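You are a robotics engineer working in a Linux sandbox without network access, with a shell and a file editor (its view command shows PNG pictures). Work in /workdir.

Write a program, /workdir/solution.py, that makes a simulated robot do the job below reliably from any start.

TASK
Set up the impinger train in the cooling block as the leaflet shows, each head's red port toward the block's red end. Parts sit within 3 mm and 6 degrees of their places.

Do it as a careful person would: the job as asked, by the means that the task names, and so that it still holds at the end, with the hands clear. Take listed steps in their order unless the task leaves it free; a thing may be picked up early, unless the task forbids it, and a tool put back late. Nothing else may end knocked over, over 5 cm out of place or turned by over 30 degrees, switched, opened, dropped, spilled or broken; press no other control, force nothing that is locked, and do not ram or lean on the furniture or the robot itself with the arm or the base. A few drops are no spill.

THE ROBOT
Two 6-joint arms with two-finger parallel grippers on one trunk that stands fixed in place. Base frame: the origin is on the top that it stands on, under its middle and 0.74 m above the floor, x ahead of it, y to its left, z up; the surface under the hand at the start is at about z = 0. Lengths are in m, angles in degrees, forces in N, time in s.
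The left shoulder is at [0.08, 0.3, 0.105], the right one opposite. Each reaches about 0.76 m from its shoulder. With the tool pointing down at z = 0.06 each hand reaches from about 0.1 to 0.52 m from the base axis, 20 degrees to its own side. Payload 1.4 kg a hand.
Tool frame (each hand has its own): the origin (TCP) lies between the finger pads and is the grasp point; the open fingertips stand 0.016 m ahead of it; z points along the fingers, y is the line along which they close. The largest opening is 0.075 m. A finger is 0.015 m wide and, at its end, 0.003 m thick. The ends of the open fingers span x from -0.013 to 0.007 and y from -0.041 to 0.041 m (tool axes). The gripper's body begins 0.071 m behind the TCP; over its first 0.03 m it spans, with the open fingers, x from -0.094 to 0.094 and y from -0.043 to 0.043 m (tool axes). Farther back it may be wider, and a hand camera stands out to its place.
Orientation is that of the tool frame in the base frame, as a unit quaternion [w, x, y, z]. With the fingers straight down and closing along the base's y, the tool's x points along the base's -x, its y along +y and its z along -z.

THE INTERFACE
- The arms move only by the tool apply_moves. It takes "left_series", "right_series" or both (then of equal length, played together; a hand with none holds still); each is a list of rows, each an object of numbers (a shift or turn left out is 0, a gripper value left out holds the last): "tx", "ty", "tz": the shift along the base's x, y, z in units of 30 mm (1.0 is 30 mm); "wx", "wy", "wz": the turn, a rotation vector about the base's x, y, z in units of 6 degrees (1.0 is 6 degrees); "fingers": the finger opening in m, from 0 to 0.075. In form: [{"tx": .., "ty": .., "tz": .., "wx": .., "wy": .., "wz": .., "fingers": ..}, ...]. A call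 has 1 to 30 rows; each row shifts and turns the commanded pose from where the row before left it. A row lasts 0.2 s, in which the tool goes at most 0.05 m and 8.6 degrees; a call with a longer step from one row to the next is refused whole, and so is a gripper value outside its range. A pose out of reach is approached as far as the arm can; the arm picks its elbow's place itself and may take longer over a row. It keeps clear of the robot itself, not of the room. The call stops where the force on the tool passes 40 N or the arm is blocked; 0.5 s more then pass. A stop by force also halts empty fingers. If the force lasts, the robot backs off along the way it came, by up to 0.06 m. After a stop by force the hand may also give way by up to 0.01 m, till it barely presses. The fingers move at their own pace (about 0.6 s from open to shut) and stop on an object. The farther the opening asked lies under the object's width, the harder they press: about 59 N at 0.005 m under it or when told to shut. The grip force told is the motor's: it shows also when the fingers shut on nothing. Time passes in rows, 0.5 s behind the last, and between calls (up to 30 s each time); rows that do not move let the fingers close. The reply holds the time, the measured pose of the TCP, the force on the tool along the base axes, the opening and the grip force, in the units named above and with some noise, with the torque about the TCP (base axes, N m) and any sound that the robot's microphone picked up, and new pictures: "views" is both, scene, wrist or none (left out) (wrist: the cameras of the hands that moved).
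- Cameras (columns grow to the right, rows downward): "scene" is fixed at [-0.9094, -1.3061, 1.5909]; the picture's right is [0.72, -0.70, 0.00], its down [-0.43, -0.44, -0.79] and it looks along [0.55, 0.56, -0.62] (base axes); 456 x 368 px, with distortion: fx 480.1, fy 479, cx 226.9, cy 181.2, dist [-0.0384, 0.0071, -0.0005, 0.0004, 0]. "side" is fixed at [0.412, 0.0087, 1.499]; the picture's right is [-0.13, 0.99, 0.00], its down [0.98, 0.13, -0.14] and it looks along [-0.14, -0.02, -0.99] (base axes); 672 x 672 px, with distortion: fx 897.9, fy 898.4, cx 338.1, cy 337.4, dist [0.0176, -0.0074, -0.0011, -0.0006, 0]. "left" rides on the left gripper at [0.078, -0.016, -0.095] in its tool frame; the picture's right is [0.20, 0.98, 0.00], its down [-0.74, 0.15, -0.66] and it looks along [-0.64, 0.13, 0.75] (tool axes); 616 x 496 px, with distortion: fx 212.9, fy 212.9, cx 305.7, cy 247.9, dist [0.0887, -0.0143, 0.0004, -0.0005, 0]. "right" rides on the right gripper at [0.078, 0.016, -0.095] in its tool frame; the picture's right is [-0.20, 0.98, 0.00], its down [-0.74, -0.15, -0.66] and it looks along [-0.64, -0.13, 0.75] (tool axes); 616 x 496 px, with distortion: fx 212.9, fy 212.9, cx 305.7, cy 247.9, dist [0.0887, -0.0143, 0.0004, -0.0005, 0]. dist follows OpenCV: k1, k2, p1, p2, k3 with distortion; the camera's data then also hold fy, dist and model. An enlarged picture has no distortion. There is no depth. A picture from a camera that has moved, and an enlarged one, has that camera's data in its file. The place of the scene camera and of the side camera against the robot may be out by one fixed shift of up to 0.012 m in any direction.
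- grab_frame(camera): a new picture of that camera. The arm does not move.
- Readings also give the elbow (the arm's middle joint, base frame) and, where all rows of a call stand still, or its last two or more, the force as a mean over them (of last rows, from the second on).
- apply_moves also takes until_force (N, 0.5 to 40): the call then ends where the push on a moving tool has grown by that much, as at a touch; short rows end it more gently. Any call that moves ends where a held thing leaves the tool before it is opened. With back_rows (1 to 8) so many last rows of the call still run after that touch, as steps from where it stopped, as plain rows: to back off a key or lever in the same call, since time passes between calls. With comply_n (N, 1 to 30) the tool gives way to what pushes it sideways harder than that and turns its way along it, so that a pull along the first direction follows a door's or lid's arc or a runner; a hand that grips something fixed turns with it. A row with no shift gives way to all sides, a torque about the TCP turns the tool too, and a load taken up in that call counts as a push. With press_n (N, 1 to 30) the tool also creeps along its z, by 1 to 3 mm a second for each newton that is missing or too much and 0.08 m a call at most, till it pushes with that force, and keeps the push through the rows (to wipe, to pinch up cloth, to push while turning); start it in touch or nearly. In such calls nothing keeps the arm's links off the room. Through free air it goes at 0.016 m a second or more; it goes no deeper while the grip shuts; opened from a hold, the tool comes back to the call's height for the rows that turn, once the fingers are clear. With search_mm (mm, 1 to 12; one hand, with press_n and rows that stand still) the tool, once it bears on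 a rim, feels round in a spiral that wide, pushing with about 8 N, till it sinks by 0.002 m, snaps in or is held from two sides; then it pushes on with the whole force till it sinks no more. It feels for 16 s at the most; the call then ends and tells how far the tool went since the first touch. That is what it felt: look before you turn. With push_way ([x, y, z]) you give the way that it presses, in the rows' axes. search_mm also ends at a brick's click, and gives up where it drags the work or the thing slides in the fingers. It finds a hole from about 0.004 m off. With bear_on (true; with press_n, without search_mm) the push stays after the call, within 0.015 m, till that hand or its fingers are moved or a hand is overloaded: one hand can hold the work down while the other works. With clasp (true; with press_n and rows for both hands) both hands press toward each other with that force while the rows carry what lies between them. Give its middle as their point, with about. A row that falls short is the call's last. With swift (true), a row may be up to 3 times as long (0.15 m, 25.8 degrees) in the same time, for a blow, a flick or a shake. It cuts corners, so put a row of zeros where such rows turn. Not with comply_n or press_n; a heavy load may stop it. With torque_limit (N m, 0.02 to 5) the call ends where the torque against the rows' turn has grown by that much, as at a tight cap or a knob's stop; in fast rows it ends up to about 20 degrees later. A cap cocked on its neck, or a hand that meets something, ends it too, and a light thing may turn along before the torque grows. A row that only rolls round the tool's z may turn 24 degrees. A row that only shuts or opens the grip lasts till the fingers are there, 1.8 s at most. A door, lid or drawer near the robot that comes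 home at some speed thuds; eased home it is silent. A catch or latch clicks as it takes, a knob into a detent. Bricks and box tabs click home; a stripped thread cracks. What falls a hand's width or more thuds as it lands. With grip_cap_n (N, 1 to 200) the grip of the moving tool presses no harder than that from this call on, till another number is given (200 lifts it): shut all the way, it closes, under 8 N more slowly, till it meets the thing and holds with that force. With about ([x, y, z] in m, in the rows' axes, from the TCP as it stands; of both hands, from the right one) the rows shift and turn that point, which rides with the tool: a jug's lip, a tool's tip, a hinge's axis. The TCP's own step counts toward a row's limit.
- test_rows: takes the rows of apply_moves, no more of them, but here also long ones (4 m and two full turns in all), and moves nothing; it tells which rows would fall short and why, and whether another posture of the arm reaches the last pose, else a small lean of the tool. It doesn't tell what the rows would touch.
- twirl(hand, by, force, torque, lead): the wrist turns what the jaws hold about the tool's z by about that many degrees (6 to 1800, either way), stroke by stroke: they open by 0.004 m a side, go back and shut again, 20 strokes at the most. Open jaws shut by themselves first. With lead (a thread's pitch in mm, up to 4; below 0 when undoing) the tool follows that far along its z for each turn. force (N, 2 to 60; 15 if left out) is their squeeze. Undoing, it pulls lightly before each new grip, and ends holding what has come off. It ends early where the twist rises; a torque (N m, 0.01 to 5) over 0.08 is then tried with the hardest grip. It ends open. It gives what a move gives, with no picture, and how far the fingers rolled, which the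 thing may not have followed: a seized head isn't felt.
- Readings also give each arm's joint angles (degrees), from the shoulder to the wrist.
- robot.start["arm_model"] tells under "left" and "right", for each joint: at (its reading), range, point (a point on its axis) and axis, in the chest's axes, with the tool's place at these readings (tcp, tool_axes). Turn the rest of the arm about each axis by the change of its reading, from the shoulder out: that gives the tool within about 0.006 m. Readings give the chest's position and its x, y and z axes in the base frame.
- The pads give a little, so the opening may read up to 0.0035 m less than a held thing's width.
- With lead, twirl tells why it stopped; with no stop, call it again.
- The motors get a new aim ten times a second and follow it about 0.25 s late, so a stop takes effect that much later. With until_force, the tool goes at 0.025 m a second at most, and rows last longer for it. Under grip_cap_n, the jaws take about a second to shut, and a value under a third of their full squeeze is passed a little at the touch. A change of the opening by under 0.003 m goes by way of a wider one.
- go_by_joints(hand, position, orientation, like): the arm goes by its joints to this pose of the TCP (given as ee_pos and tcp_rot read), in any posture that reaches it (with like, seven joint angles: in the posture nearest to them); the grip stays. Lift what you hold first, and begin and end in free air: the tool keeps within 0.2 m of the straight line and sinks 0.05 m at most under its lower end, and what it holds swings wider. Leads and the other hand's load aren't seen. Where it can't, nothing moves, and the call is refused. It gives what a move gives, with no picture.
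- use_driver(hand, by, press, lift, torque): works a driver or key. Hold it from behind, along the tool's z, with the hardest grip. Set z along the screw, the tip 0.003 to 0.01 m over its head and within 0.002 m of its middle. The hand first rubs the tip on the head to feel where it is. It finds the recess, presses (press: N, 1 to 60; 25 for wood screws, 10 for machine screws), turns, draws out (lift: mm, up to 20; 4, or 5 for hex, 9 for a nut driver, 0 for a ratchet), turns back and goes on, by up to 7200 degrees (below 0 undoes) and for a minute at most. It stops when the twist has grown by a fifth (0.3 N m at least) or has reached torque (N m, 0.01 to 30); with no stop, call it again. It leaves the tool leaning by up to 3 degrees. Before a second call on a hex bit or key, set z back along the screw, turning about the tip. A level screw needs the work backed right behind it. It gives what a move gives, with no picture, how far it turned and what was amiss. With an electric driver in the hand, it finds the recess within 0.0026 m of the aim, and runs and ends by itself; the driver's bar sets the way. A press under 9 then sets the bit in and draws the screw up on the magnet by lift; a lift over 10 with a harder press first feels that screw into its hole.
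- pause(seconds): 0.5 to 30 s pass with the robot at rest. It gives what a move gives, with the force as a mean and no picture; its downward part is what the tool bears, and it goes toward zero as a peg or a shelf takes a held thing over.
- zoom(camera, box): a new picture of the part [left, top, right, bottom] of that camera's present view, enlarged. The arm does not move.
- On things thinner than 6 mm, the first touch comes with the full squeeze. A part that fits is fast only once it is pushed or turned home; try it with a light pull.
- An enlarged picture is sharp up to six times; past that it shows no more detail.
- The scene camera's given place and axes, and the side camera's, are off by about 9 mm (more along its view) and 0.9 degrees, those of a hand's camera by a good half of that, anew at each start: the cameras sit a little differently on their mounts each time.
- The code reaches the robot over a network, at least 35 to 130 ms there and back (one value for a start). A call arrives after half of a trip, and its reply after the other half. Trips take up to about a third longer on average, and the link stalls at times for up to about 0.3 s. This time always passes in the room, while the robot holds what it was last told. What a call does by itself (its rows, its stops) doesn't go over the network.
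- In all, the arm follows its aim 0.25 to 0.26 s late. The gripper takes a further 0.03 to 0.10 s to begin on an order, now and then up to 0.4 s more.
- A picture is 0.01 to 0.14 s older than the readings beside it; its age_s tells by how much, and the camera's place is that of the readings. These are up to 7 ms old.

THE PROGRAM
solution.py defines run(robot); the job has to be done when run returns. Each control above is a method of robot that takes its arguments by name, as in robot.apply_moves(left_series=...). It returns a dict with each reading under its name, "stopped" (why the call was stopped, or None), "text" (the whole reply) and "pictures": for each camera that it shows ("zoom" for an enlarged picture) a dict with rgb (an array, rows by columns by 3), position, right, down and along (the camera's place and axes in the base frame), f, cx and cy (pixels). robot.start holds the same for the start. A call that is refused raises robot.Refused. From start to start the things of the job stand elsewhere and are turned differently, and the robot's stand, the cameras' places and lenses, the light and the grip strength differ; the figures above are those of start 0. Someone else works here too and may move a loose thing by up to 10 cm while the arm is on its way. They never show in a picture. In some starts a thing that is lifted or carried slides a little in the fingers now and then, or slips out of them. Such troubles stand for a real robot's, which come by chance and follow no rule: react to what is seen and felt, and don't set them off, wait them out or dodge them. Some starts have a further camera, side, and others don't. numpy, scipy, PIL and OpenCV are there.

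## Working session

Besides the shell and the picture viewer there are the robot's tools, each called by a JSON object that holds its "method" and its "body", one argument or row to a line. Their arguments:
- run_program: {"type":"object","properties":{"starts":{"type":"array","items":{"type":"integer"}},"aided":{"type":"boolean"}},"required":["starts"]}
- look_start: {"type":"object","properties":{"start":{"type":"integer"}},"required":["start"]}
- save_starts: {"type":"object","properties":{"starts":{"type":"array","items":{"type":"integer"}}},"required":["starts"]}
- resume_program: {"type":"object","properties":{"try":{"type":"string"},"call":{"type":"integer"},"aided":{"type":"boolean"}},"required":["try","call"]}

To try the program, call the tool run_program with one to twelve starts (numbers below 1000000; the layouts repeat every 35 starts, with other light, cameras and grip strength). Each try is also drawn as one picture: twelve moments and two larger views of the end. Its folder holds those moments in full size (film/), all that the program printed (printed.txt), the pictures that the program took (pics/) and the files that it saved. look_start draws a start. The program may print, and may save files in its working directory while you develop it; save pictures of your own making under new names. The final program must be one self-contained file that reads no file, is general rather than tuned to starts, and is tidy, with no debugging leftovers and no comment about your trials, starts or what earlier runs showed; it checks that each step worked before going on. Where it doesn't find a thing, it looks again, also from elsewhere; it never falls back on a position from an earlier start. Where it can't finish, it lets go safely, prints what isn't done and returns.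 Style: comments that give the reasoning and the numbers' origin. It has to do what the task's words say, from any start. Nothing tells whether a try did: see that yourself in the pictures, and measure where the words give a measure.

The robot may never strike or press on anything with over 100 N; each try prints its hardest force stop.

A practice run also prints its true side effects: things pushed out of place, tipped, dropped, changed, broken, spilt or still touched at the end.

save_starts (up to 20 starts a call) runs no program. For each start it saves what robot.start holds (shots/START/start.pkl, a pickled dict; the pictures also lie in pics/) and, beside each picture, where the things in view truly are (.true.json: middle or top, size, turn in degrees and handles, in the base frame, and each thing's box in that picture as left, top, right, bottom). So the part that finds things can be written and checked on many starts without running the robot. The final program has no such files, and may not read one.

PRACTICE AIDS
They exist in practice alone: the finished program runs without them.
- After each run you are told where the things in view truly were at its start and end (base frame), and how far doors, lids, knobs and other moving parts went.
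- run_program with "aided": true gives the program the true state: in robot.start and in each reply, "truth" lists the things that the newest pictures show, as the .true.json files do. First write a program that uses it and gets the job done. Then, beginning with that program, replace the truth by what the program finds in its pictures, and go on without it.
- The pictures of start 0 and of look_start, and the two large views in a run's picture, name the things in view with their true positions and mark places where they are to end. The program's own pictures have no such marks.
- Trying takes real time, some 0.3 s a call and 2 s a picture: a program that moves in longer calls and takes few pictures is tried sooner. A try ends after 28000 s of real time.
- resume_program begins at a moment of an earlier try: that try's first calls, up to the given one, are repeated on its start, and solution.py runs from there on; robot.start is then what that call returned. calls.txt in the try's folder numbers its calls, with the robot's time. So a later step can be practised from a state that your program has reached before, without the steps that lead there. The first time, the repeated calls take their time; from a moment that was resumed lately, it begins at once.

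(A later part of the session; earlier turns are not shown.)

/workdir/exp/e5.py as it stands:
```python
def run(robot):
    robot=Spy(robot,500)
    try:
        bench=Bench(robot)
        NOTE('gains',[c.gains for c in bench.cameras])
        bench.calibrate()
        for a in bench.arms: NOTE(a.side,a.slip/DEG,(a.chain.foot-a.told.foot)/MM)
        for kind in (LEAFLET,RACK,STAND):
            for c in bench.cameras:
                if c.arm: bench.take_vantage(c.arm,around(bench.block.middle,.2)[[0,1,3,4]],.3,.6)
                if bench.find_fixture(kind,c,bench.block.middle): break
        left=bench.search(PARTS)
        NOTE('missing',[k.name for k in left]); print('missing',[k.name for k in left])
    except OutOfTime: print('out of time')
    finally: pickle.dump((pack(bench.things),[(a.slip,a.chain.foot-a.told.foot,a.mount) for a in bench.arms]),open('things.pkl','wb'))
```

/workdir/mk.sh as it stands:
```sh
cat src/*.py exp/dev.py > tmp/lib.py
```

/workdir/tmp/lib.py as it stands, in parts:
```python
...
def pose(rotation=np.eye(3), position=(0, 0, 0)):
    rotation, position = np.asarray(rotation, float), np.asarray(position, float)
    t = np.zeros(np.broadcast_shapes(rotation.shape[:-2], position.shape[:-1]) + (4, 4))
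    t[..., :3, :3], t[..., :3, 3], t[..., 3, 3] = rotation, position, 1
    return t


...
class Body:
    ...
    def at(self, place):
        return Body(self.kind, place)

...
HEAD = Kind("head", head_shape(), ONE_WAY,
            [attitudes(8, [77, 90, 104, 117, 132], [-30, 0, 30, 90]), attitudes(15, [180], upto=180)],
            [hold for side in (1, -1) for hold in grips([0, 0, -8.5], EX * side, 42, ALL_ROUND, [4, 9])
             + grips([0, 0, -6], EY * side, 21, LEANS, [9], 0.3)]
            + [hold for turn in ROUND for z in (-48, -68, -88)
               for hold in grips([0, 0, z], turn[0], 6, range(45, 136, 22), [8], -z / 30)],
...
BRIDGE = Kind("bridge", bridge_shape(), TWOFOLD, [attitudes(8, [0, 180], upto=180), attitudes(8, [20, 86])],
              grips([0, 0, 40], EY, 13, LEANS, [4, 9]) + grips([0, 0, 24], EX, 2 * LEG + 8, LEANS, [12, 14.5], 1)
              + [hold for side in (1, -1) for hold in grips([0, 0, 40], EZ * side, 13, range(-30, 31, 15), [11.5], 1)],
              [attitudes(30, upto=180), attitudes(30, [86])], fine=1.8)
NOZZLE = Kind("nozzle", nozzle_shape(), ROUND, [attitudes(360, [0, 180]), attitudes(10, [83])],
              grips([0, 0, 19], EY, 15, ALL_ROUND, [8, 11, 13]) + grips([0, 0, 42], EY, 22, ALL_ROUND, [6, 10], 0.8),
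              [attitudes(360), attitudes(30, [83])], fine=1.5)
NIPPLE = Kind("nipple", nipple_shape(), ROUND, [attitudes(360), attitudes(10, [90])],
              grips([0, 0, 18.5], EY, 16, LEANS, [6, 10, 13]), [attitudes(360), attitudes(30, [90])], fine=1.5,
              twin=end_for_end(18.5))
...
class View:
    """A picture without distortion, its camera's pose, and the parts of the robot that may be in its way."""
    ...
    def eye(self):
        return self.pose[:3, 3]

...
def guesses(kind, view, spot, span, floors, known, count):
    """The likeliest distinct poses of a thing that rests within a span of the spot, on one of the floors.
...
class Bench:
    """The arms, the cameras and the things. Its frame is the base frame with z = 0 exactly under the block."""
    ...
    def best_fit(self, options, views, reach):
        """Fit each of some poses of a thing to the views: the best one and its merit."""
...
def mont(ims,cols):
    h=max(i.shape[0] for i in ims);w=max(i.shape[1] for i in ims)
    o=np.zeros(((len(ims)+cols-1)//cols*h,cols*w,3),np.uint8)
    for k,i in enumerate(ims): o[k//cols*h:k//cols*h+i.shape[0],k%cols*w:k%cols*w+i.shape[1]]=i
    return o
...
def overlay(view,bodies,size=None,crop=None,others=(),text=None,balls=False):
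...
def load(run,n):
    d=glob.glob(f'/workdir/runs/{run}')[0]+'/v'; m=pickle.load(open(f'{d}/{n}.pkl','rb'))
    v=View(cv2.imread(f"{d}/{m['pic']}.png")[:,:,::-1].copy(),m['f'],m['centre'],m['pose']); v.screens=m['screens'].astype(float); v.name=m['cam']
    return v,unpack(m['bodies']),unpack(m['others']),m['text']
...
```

```bash
cd /workdir/tmp; cat > t18.py <<'E'
import os; os.environ['OPENBLAS_NUM_THREADS']='1'
from lib import *
import oldlib
items=pickle.load(open('parts.pkl','rb'))
K=dict(head=HEAD,bridge=BRIDGE,nozzle=NOZZLE,nipple=NIPPLE)
B=Bench.__new__(Bench); B.things=[]; ims=[]; res={}
for sc,b,v in items:
    v=View(v.levels[0],float(v.f),v.centre,v.pose)
    v.levels=[cv2.transform(v.levels[0],np.eye(3)*1.1)]
    t=time.time(); out=[]
    for kind in ([K[b.kind]] if b.kind in K else BOTTLES):
        g=guesses(kind,v,b.middle,1.5*kind.shape.radius+.01,[0],[],5); t1=time.time()
        out.append(B.best_fit([x.at(x.pose@tw) for x in g for tw in kind.twins],[v],2*kind.fine))
    m,bb=max(out,key=lambda o:o[0])
    res.setdefault(b.kind,[]).append((m,t1-t,time.time()-t1))
    if m<.45: ims.append(overlay(v,[bb] if bb else [],300,text='%s %.2f'%(b.kind,m)))
for k in res: r=np.array(res[k]); print(k,r[:,0],r[:,1:].mean(0))
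cv2.imwrite('a.png',mont(ims[:30],6))
E
time python3 t18.py
```

```text
bottle [0.62 0.62 0.67 0.62 0.61 0.   0.68 0.57 0.61 0.   0.49 0.76 0.61 0.65 0.66 0.55 0.29 0.64 0.64 0.57 0.09 0.34 0.53 0.66 0.3  0.32 0.48 0.53 0.74 0.65 0.  ] [0.08 0.02]
head [0.78 0.88 0.18 0.69 0.8  0.62 0.87 0.86 0.81 0.6  0.75 0.76 0.21 0.53 0.69 0.61 0.85 0.73 0.46 0.23] [1.03 0.11]
bridge [0.6  0.62 0.6  0.54 0.55 0.48 0.56 0.68 0.57 0.74 0.6  0.43 0.57 0.73] [0.02 0.05]
nozzle [0.92 0.67 0.74 0.42 0.68 0.58] [0.02 0.04]
nipple [0.64 0.62 0.61 0.46 0.69] [0.02 0.07]
real	0m28.462s
user	0m26.566s
sys	0m1.904s
```

View /workdir/tmp/a.png

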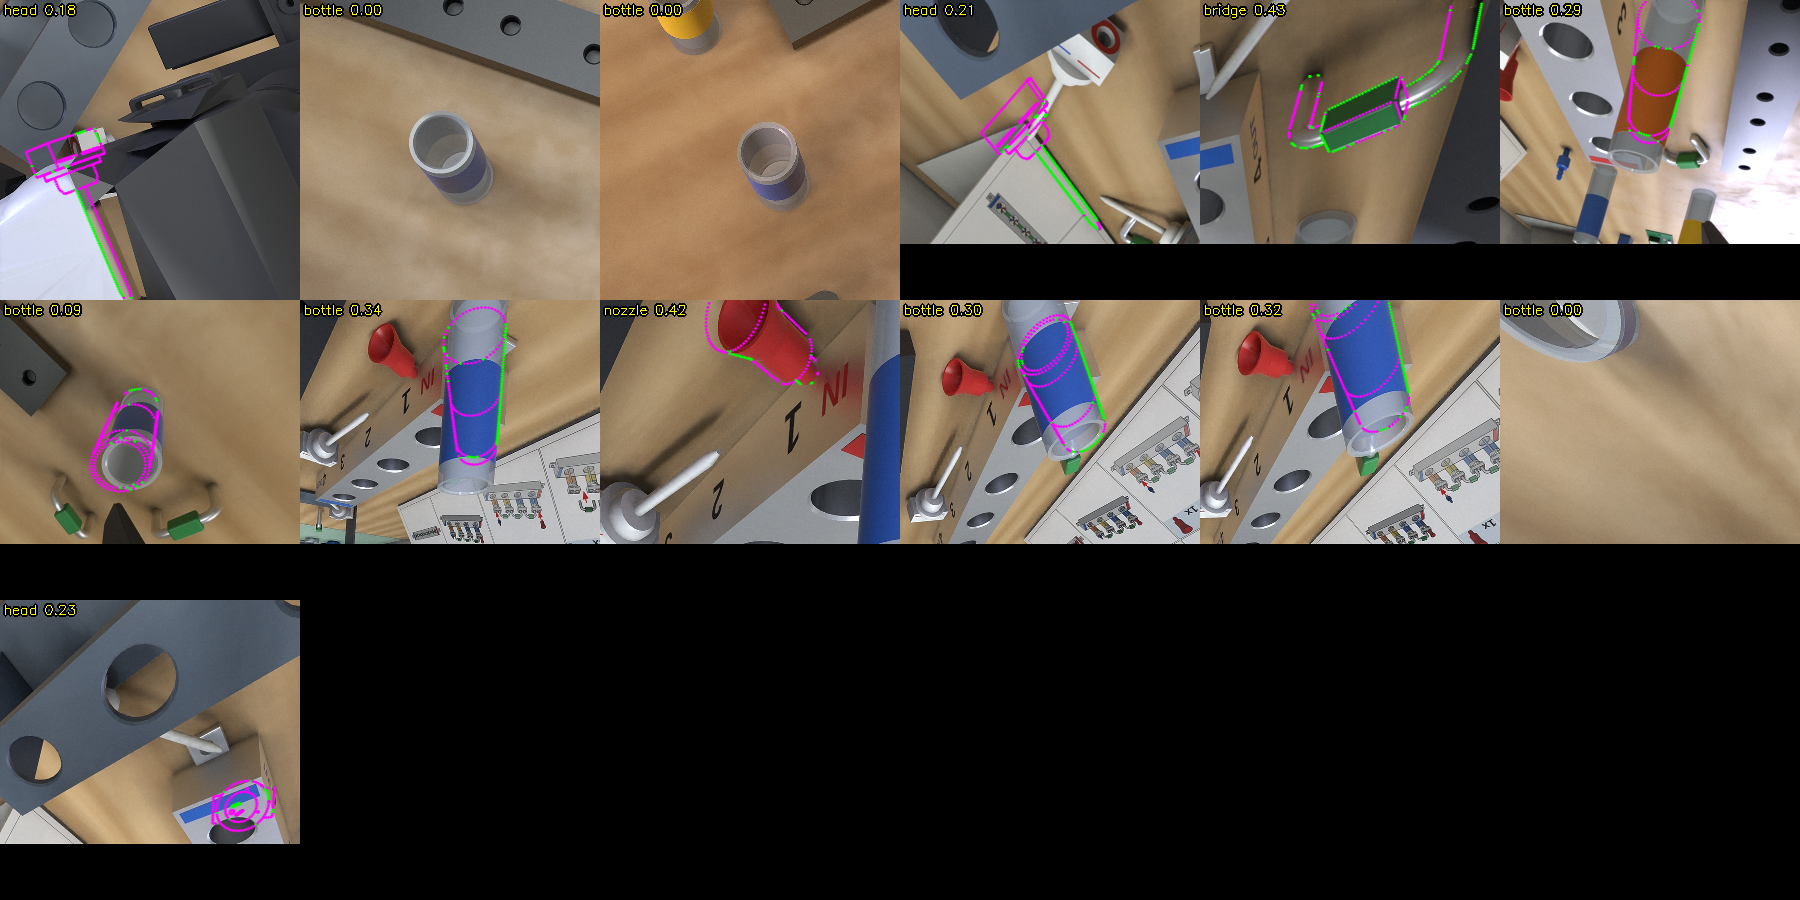

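{"method": "run_program", "body": {
  "starts": [2,9]
}}

```text
start 2: the program ran to its end; ended at 143 s after 139 calls; force stops 0; side effects: none; picture: runs/009_start2/film.png
truly, at the start (base frame, m): impinger bottle middle [0.117, 0.01, 0.053], turned -150.0 degrees; impinger bottle middle [0.242, 0.308, 0.053], turned 43.0 degrees; impinger bottle middle [0.46, 0.114, 0.053], turned 81.0 degrees; impinger bottle middle [0.374, 0.213, 0.053], turned -161.0 degrees; impinger head middle [0.368, -0.484, 0.018], turned 69.0 degrees; impinger head middle [0.381, -0.362, 0.018], turned 148.0 degrees; impinger head middle [0.315, -0.345, 0.011], turned -54.0 degrees; impinger head middle [0.173, -0.475, 0.024], turned 177.0 degrees; bridge tube middle [0.128, 0.066, 0.024], turned 156.0 degrees; bridge tube middle [0.434, -0.194, 0.024], turned 53.0 degrees; bridge tube middle [0.313, 0.129, 0.024], turned 118.0 degrees; inlet nozzle middle [0.171, -0.071, 0.021], turned -88.0 degrees; outlet nipple middle [0.334, -0.097, 0.021], turned 98.0 degrees; head stand middle [0.263, -0.413, 0.048], turned -5.0 degrees; display board middle [0.367, 0.475, 0.007], turned -90.0 degrees; battery cell middle [0.283, 0.485, 0.016], turned 90.0 degrees
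truly, at the end (base frame, m): impinger bottle middle [0.117, 0.01, 0.053], turned -150.0 degrees; impinger bottle middle [0.242, 0.308, 0.053], turned 43.0 degrees; impinger bottle middle [0.46, 0.114, 0.053], turned 81.0 degrees; impinger bottle middle [0.374, 0.213, 0.053], turned -161.0 degrees; impinger head middle [0.368, -0.484, 0.018], turned 69.0 degrees; impinger head middle [0.381, -0.362, 0.018], turned 148.0 degrees; impinger head middle [0.315, -0.345, 0.011], turned -54.0 degrees; impinger head middle [0.173, -0.475, 0.024], turned 177.0 degrees; bridge tube middle [0.128, 0.066, 0.024], turned 156.0 degrees; bridge tube middle [0.434, -0.194, 0.024], turned 53.0 degrees; bridge tube middle [0.313, 0.129, 0.024], turned 118.0 degrees; inlet nozzle middle [0.171, -0.071, 0.021], turned -88.0 degrees; outlet nipple middle [0.334, -0.097, 0.021], turned 98.0 degrees; fittings block middle [0.25, -0.11, 0.01], turned -90.0 degrees; battery cell middle [0.283, 0.485, 0.016], turned 90.0 degrees; battery cell middle [0.247, 0.485, 0.016], turned -90.0 degrees
missing []

start 9: the program ran to its end; ended at 279 s after 217 calls; force stops 0; side effects: none; picture: runs/009_start9/film.png
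truly, at the start (base frame, m): impinger bottle middle [0.305, -0.108, 0.053], turned -1.0 degrees; impinger bottle middle [0.316, -0.247, 0.053], turned 59.0 degrees; impinger bottle middle [0.112, 0.038, 0.053], turned 2.0 degrees; impinger bottle middle [0.433, 0.057, 0.053], turned 32.0 degrees; impinger head middle [0.312, -0.595, 0.018], turned 82.0 degrees; impinger head middle [0.384, -0.602, 0.018], turned 4.0 degrees; impinger head middle [0.522, -0.517, 0.018], turned 54.0 degrees; impinger head middle [0.162, -0.37, 0.018], turned -79.0 degrees; bridge tube middle [0.141, -0.121, 0.024], turned 25.0 degrees; bridge tube middle [0.462, -0.209, 0.024], turned -126.0 degrees; bridge tube middle [0.125, -0.476, 0.024], turned -81.0 degrees; inlet nozzle middle [0.307, 0.038, 0.021], turned 67.0 degrees; outlet nipple middle [0.213, 0.027, 0.021], turned -117.0 degrees; display board middle [0.367, 0.375, 0.007], turned -90.0 degrees; air pump middle [0.445, 0.425, 0.022], turned 0.0 degrees; battery cell middle [0.283, 0.385, 0.016], turned 90.0 degrees
truly, at the end (base frame, m): impinger bottle middle [0.305, -0.108, 0.053], turned -1.0 degrees; impinger bottle middle [0.316, -0.247, 0.053], turned 59.0 degrees; impinger bottle middle [0.112, 0.038, 0.053], turned 2.0 degrees; impinger bottle middle [0.433, 0.057, 0.053], turned 32.0 degrees; impinger head middle [0.312, -0.595, 0.018], turned 82.0 degrees; impinger head middle [0.384, -0.602, 0.018], turned 4.0 degrees; impinger head middle [0.522, -0.517, 0.018], turned 54.0 degrees; impinger head middle [0.162, -0.37, 0.018], turned -79.0 degrees; bridge tube middle [0.141, -0.121, 0.024], turned 25.0 degrees; bridge tube middle [0.462, -0.209, 0.024], turned -126.0 degrees; bridge tube middle [0.125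, -0.476, 0.024], turned -81.0 degrees; inlet nozzle middle [0.307, 0.038, 0.021], turned 67.0 degrees; outlet nipple middle [0.213, 0.027, 0.021], turned -117.0 degrees; fittings block middle [0.25, -0.21, 0.01], turned -90.0 degrees; battery cell middle [0.283, 0.385, 0.016], turned 90.0 degrees; battery cell middle [0.247, 0.385, 0.016], turned -90.0 degrees
out of time
```

```bash
cd /workdir; ls; wc -l src/*.py exp/dev.py exp/e5.py; cat build.sh
```

```text
build.sh
exp
mk.sh
pics
runs
shots
solution.py
src
start0
tmp
  166 src/10_geom.py
  240 src/20_shape.py
  168 src/30_things.py
   65 src/35_body.py
  214 src/40_fit.py
  161 src/45_search.py
  153 src/50_arm.py
  113 src/55_room.py
  271 src/60_bench.py
   64 exp/dev.py
   15 exp/e5.py
 1630 total
# usage: build.sh exp/eN.py
(echo "import os; os.environ['OPENBLAS_NUM_THREADS']='1'"; cat src/*.py exp/dev.py $1) > solution.py; sh mk.sh; python3 -c "import solution"
```

```bash
cd /workdir; cat src/10_geom.py src/20_shape.py
```

```text
import functools
import itertools

import cv2
import numpy as np
from scipy.optimize import least_squares
from scipy.sparse.csgraph import dijkstra
from scipy.spatial.distance import cdist
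from scipy.spatial.transform import Rotation

MM = 0.001
DEG = np.pi / 180
EX, EY, EZ = np.eye(3)


# ---------------------------------------------------------------------------
# Poses (4 x 4 matrices)
# ---------------------------------------------------------------------------

def norm(v):
    return np.sqrt(np.sum(np.square(v), axis=-1))


def unit(v):
    v = np.asarray(v, float)
    return v / np.maximum(norm(v), 1e-12)[..., None]


def rot(vector):
    """Rotation matrix of a rotation vector."""
    return cv2.Rodrigues(np.asarray(vector, float))[0]


def rotvec(matrix):
    return Rotation.from_matrix(matrix).as_rotvec()


def axis_rot(axis, angle):
    """Rotations about base axis 0, 1 or 2, for one angle or an array of them."""
    angle = np.asarray(angle, float)
    i, j = (axis + 1) % 3, (axis + 2) % 3
    m = np.zeros(angle.shape + (3, 3))
    m[..., axis, axis] = 1
    m[..., i, i] = m[..., j, j] = np.cos(angle)
    m[..., j, i] = np.sin(angle)
    m[..., i, j] = -m[..., j, i]
    return m


def pose(rotation=np.eye(3), position=(0, 0, 0)):
    rotation, position = np.asarray(rotation, float), np.asarray(position, float)
    t = np.zeros(np.broadcast_shapes(rotation.shape[:-2], position.shape[:-1]) + (4, 4))
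    t[..., :3, :3], t[..., :3, 3], t[..., 3, 3] = rotation, position, 1
    return t


def inverse(t):
    back = np.swapaxes(t[..., :3, :3], -1, -2)
    return pose(back, -(back @ t[..., :3, 3:])[..., 0])


def apply(t, points):
    return np.asarray(points, float) @ t[:3, :3].T + t[:3, 3]


def shifted(t, by):
    return pose(t[..., :3, :3], t[..., :3, 3] + by)


def nudged(t, step):
    """Pose after a shift (first three) and a turn about its own origin (last three), in outer axes."""
    return pose(rot(step[3:]) @ t[:3, :3], t[:3, 3] + step[:3])


def gap(a, b):
    """The step that nudged() needs to get from pose a to pose b."""
    return np.r_[b[:3, 3] - a[:3, 3], rotvec(b[:3, :3] @ a[:3, :3].T)]


def angle_between(a, b):
    return np.arccos(np.clip(np.sum(unit(a) * unit(b), axis=-1), -1, 1))


def wrap(angle):
    return (angle + np.pi) % (2 * np.pi) - np.pi


def skew(v):
    return np.array([[0, -v[2], v[1]], [v[2], 0, -v[0]], [-v[1], v[0], 0]])


# ---------------------------------------------------------------------------
# Arm kinematics
# ---------------------------------------------------------------------------

class Chain:
    """One arm in closed form. The link lengths are those of robot.start["arm_model"].

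    Joints, counted alike for both arms: yaw, shoulder, elbow, wrist pitch,
    wrist swing (0 in the arm's plane) and roll.
    """
    SHOULDER_OUT, UPPER, FORE, FORE_UP, WRIST = 0.02, 0.264, 0.245, 0.06, 0.074
    HAND = np.array([0.044, 0, 0.1663])  # from the crossing of the last two axes to the TCP, tool axes
    DOWN = np.diag([-1.0, 1, -1])

    def __init__(self, side, start):
        model = start["arm_model"][side]
        self.foot = np.r_[model["point"][0][:2], round(start["chest position"][2], 3)]
        self.sign = np.array([-1, 1, 1, 1, 1, 1] if side == "left" else [1, 1, 1, 1, -1, -1])
        ends = np.array([self.from_reading(r) for r in np.transpose(model["range"])])
        self.low, self.high = ends.min(0), ends.max(0)

    def from_reading(self, degrees):
        return (np.array(degrees)[[0, 1, 3, 4, 5, 6]] - [0, 0, 0, 0, 90, 0]) * self.sign * DEG

    def links(self, q):
        """Frames of the six links, each with its origin on its joint, and of the tool: (..., 7, 4, 4)."""
        q = np.asarray(q, float)
        r1 = axis_rot(2, q[..., 0])
        r2 = r1 @ axis_rot(1, q[..., 1])
        r3 = r2 @ axis_rot(1, q[..., 2] - np.pi / 2)
        r4 = r3 @ axis_rot(1, q[..., 3] - np.pi / 2)
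        r5 = r4 @ axis_rot(0, q[..., 4])
        r6 = r5 @ axis_rot(2, q[..., 5])
        tool = r6 @ self.DOWN
        p2 = self.foot + r1[..., 0] * self.SHOULDER_OUT
        p3 = p2 + r2[..., 2] * self.UPPER
        p4 = p3 + r3 @ np.array([self.FORE, 0, self.FORE_UP])
        p5 = p4 - r4[..., 2] * self.WRIST
        return pose(np.stack([r1, r2, r3, r4, r5, r6, tool], -3),
                    np.stack([self.foot + 0 * p2, p2, p3, p4, p5, p5, p5 + tool @ self.HAND], -2))

    def tool(self, q):
        return self.links(q)[..., 6, :, :]

    def axes(self, links):
        return links[np.arange(6), :3, [2, 1, 1, 1, 0, 2]]

    def jacobian(self, q, point=None):
        links = self.links(q)
        axes = self.axes(links)
        point = links[6, :3, 3] if point is None else point
        return np.r_[np.cross(axes, point - links[:6, :3, 3]).T, axes.T]

    def solve(self, tool):
        """Joints for tool poses, and how far (rad) the tightest joint is from its end; below 0 is out of reach."""
        r, p = tool[..., :3, :3], tool[..., :3, 3]
        wrist = p - r @ self.HAND - self.foot
        yaw = np.arctan2(wrist[..., 1], wrist[..., 0])
        m = axis_rot(2, -yaw) @ r @ self.DOWN
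        swing = -np.arcsin(np.clip(m[..., 1, 2], -1, 1))
        pitch = np.arctan2(m[..., 0, 2], m[..., 2, 2])
        roll = np.arctan2(m[..., 1, 0], m[..., 1, 1])
        out = norm(wrist[..., :2]) - self.SHOULDER_OUT + self.WRIST * np.sin(pitch)
        up = wrist[..., 2] + self.WRIST * np.cos(pitch)
        fore = np.hypot(self.FORE, self.FORE_UP)
        cosine = (out ** 2 + up ** 2 - self.UPPER ** 2 - fore ** 2) / (2 * self.UPPER * fore)
        bend = np.arccos(np.clip(cosine, -1, 1))
        shoulder = np.arctan2(out, up) - np.arctan2(fore * np.sin(bend), self.UPPER + fore * np.cos(bend))
        elbow = bend + np.arctan2(self.FORE_UP, self.FORE)
        q = np.stack([yaw, shoulder, elbow, wrap(pitch + np.pi - shoulder - elbow), swing, roll], -1)
        room = np.minimum(q - self.low, self.high - q).min(-1)
        # A stretched elbow, a wrist over the yaw axis and a wrist swung square to the arm are singular.
        room = np.minimum(room, bend - 15 * DEG - np.maximum(cosine - 1, 0))
        room = np.minimum(room, (norm(wrist[..., :2]) - 0.07) * 5)
        return q, np.minimum(room, 80 * DEG - np.abs(swing))


# ---------------------------------------------------------------------------
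# Shapes: boxes and cones serve for seeing, for hiding and for keeping clear
# ---------------------------------------------------------------------------

ANY, WHITE, DARK, SLATE, RED, BLUE, GREEN, YELLOW, ORANGE, WOOD = range(10)


def frame_along(z):
    """Some rotation whose third axis is z."""
    z = unit(z)
    x = unit(np.cross(EY if abs(z[1]) < 0.9 else EX, z))
    return np.c_[x, np.cross(z, x), z]


class Shape:
    """A rigid thing. It is described in mm and kept in m.

    An edge point is a row: place, tangent, the normals of its two faces, the
    way out of the coloured side, and that side's colour.
    """

    def __init__(self, spacing=1.5):
        self.spacing, self.rounded = spacing * MM, 0
        self.boxes, self.cones, self.edges, self.outlines, self.paint = [], [], [], [], []

    def steps(self, length, least=1):
        count = max(least, int(np.ceil(length / self.spacing - 0.01)))
        return (np.arange(count)[:, None] + 0.5) / count

    def add_edges(self, *columns, colour):
        rows = np.concatenate(np.broadcast_arrays(*columns), axis=1)
        self.edges.append(np.c_[rows, np.full(len(rows), colour)])

    def line(self, a, b, face_a, face_b, out, colour):
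        self.add_edges(a + (b - a) * self.steps(norm(b - a)), unit(b - a), face_a, face_b, out, colour=colour)

    def box(self, middle, size, colour=None, turn=np.eye(3), rounded=0):
        """A box; with a colour, its edges are looked for. Rounded edges show a little farther in."""
        middle, half = np.multiply(middle, MM), np.multiply(size, MM / 2)
        self.boxes.append((pose(turn, middle), half))
        if colour is None:
            return self
        self.rounded = max(self.rounded, 0.3 * rounded * MM)
        inner = half - 0.3 * rounded * MM
        for k, s, t in itertools.product(range(3), (-1, 1), (-1, 1)):
            i, j = (k + 1) % 3, (k + 2) % 3
            a, b = turn[:, i] * s, turn[:, j] * t
            centre, reach = middle + a * inner[i] + b * inner[j], turn[:, k] * (half[k] - rounded * MM)
            self.line(centre - reach, centre + reach, a, b, a + b, colour)
        return self

    def cone(self, a, b, radius_a, radius_b, colour=None):
        """A cut cone from a to b; with a colour, its two outlines are looked for."""
        a, b = np.multiply(a, MM), np.multiply(b, MM)
        length, radius, widening = norm(b - a), radius_a * MM, (radius_b - radius_a) * MM
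        self.cones.append((pose(frame_along(b - a), a), np.array([length, radius, widening / length])))
        if colour is not None:
            t = self.steps(length)
            self.outlines.append(np.c_[a + (b - a) * t, unit(b - a) + 0 * t, radius + widening * t,
                                       widening / length + 0 * t, colour + 0 * t])
        return self

    def turned(self, low, high, radius_low, radius_high, colour, rims=""):
        """A cone about the z axis, with a sharp rim at its "low" and/or "high" end."""
        self.cone(EZ * low, EZ * high, radius_low, radius_high, colour)
        slope = (radius_high - radius_low) / (high - low)
        if "low" in rims:
            self.ring(EZ * low, radius_low, colour, face=-EZ, slope=slope)
        if "high" in rims:
            self.ring(EZ * high, radius_high, colour, slope=slope)
        return self

    def ring(self, middle, radius, colour, face=EZ, slope=None, inside=True):
        """A circle round the z direction: drawn on a face, round a wall (no face), or a rim between both."""
        t = 2 * np.pi * self.steps(2 * np.pi * radius * MM, 8)
        out, along = np.cos(t) * EX + np.sin(t) * EY, np.cos(t) * EY - np.sin(t) * EX
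        side = 1 if inside else -1
        if face is None:
            faces = out, out, EZ * side
        elif slope is None:
            faces = face, face, out * side
        else:
            wall = unit(out - EZ * slope)
            faces = face, wall, face + wall
        self.add_edges(np.multiply(middle, MM) + out * radius * MM, along, *faces, colour=colour)
        return self

    def stripe(self, middle, half_a, half_b, colour):
        """A painted rectangle that faces the way of half_a x half_b."""
        middle, a, b = np.multiply([middle, half_a, half_b], MM)
        face = unit(np.cross(a, b))
        for out, reach in ((a, b), (-a, b), (b, a), (-b, a)):
            self.line(middle + out - reach, middle + out + reach, face, face, unit(out), colour)
        return self.dabs((middle + np.linspace(-0.7, 0.7, 4)[:, None] * a) / MM, colour, face)

    def dabs(self, places, colour, face=(0, 0, 0), skin=0):
        """Places that must show this colour from the side of their face, or from any side without one.

        With a skin, the colour is on a wall of that radius round the z axis.
        """
        self.paint += [np.r_[np.multiply(place, MM), face, skin * MM, colour] for place in places]
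        return self

    def painted(self, eye):
        """The dabs for an eye (or many eyes) in the shape's frame: place, colour, facing."""
        sight = unit(eye[..., None, :] - self.paint[:, :3])
        facing = np.sum(sight * self.paint[:, 3:6], -1) >= 0.25 * norm(self.paint[:, 3:6])
        return self.paint[:, :3] + unit(sight * [1, 1, 0]) * self.paint[:, 6:7], self.paint[:, 7].astype(int), facing

    def done(self):
        self.edges = np.concatenate(self.edges) if self.edges else np.zeros((0, 16))
        self.outlines = np.concatenate(self.outlines) if self.outlines else np.zeros((0, 9))
        self.paint = np.reshape(self.paint, (-1, 8))
        self.box_frames = inverse(np.reshape([b[0] for b in self.boxes], (-1, 4, 4)))
        self.box_halves = np.reshape([b[1] for b in self.boxes], (-1, 1, 3))
        self.cone_frames = inverse(np.reshape([c[0] for c in self.cones], (-1, 4, 4)))
        self.cone_sizes = np.reshape([c[1] for c in self.cones], (-1, 3)).T[..., None]
        self.corners = self.hull_points()
        self.low, self.high = self.corners.min(0), self.corners.max(0)
        self.middle = (self.low + self.high) / 2
        self.radius = norm(self.corners - self.middle).max()
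        return self

    def balls(self):
        """The shape as something that is carried: its corners some millimetres apart, and balls along its rods."""
        apart = np.triu(cdist(self.corners, self.corners) < 2.5 * MM, 1)
        keep = np.ones(len(apart), bool)
        for k in range(len(apart)):
            keep &= ~(apart[k] & keep[k])
        rods = [np.r_[apply(frame, EZ * z), r] for frame, (length, r, _) in self.cones
                for z in np.arange(r, length - r, max(r, 5 * MM))]
        return np.r_[np.c_[self.corners[keep], np.zeros(keep.sum())], np.reshape(rods, (-1, 4))]

    def hull_points(self):
        signs = np.array(list(itertools.product((-1, 1), repeat=3)))
        t = np.arange(12)[:, None] * np.pi / 6
        circle = np.cos(t) * EX + np.sin(t) * EY
        return np.concatenate([apply(frame, signs * half) for frame, half in self.boxes]
                              + [apply(frame, np.r_[circle * r, circle * (r + slope * length) + EZ * length])
                                 for frame, (length, r, slope) in self.cones])

    def contour(self, eye, every=1):
        """Edge points for an eye (or many eyes) in the shape's frame: place, tangent, way out, colour, facing."""
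        eye = eye[..., None, :]
        e, o = self.edges[::every], self.outlines[::every]
        sight = unit(eye - e[:, :3])
        facing = np.maximum(np.sum(sight * e[:, 6:9], -1), np.sum(sight * e[:, 9:12], -1)) > 0.12
        parts = [np.broadcast_arrays(e[:, :3], e[:, 3:6], e[:, 12:15], sight)[:3] + (facing,)]
        centre, axis, radius, slope = o[:, :3], o[:, 3:6], o[:, 6:7], o[:, 7:8]
        height = np.sum((eye - centre) * axis, -1, keepdims=True)
        across = eye - centre - height * axis
        cosine = (radius + slope * height) / np.maximum(norm(across), 1e-9)[..., None]
        across, sine = unit(across), np.sqrt(np.maximum(1 - cosine ** 2, 0))
        sideways = np.cross(axis, across) * sine
        for out in (across * cosine + sideways, across * cosine - sideways):
            parts.append((centre + radius * out, axis + slope * out, out, sine[..., 0] > 0.3))
        place, tangent, out = (np.concatenate([p[k] for p in parts], -2) for k in range(3))
        colour = np.r_[e[:, 15], o[:, 8], o[:, 8]].astype(int)
        return place, tangent, out, colour, np.concatenate([p[3] for p in parts], -1)

    @staticmethod
    def into(frames, points):
        return points @ np.swapaxes(frames[:, :3, :3], 1, 2) + frames[:, None, :3, 3]

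    def hides(self, eye, points, grow):
        """Which sight lines from the points to the eye pass through the shape, grown by so much."""
        hidden = np.zeros(len(points), bool)
        if self.boxes:
            p = self.into(self.box_frames, points)
            d = self.into(self.box_frames, eye[None]) - p + 1e-12
            a, b = (-self.box_halves - grow - p) / d, (self.box_halves + grow - p) / d
            hidden |= (np.maximum(np.minimum(a, b).max(-1), 0) < np.minimum(np.maximum(a, b).min(-1), 1)).any(0)
        if self.cones:
            p = self.into(self.cone_frames, points)
            d = self.into(self.cone_frames, eye[None]) - p + 1e-12
            length, radius, slope = self.cone_sizes
            a, b = (-grow - p[..., 2]) / d[..., 2], (length + grow - p[..., 2]) / d[..., 2]
            first, last = np.maximum(np.minimum(a, b), 0), np.minimum(np.maximum(a, b), 1)
            r, dr = radius + grow + slope * p[..., 2], slope * d[..., 2]
            square = d[..., 0] ** 2 + d[..., 1] ** 2 - dr ** 2 + 1e-18
            linear = p[..., 0] * d[..., 0] + p[..., 1] * d[..., 1] - r * dr
            constant = p[..., 0] ** 2 + p[..., 1] ** 2 - r ** 2
            t = np.stack([first, last, np.clip(-linear / square, first, last)])
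            hidden |= ((((square * t + 2 * linear) * t).min(0) + constant < 0) & (first < last)).any(0)
        return hidden

    def distance(self, points):
        """Distance of points from the surface, below 0 inside."""
        found = []
        if self.boxes:
            over = np.abs(self.into(self.box_frames, points)) - self.box_halves
            found.append(norm(np.maximum(over, 0)) + np.minimum(over.max(-1), 0))
        if self.cones:
            p = self.into(self.cone_frames, points)
            length, radius, slope = self.cone_sizes
            a = np.hypot(p[..., 0], p[..., 1]) - radius - slope * np.clip(p[..., 2], 0, length)
            b = np.abs(p[..., 2] - length / 2) - length / 2
            found.append(np.hypot(np.maximum(a, 0), np.maximum(b, 0)) + np.minimum(np.maximum(a, b), 0))
        return np.concatenate(found).min(0)


class Body:
    """A thing of some kind at a place."""

    def __init__(self, kind, place):
        self.kind, self.shape, self.pose = kind, kind.shape, place

    @property
    def middle(self):
        return apply(self.pose, self.shape.middle)

    @property
    def corners(self):
        return apply(self.pose, self.shape.corners)

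    def at(self, place):
        return Body(self.kind, place)

    def distance(self, points):
        return self.shape.distance(apply(inverse(self.pose), points))


def hidden(eye, points, bodies, grow):
    """Which points are hidden from the eye by any of the bodies."""
    result = np.zeros(len(points), bool)
    if not len(points):
        return result
    sight = points - eye
    length = norm(sight)
    for body in bodies:
        to_middle = body.middle - eye
        along = np.clip(sight @ to_middle / length, 0, length)
        near = ~result & (norm(to_middle - sight * (along / length)[:, None]) < body.shape.radius + abs(grow))
        if near.any():
            back = inverse(body.pose)
            result[near] = body.shape.hides(apply(back, eye), apply(back, points[near]), grow)
    return result
```

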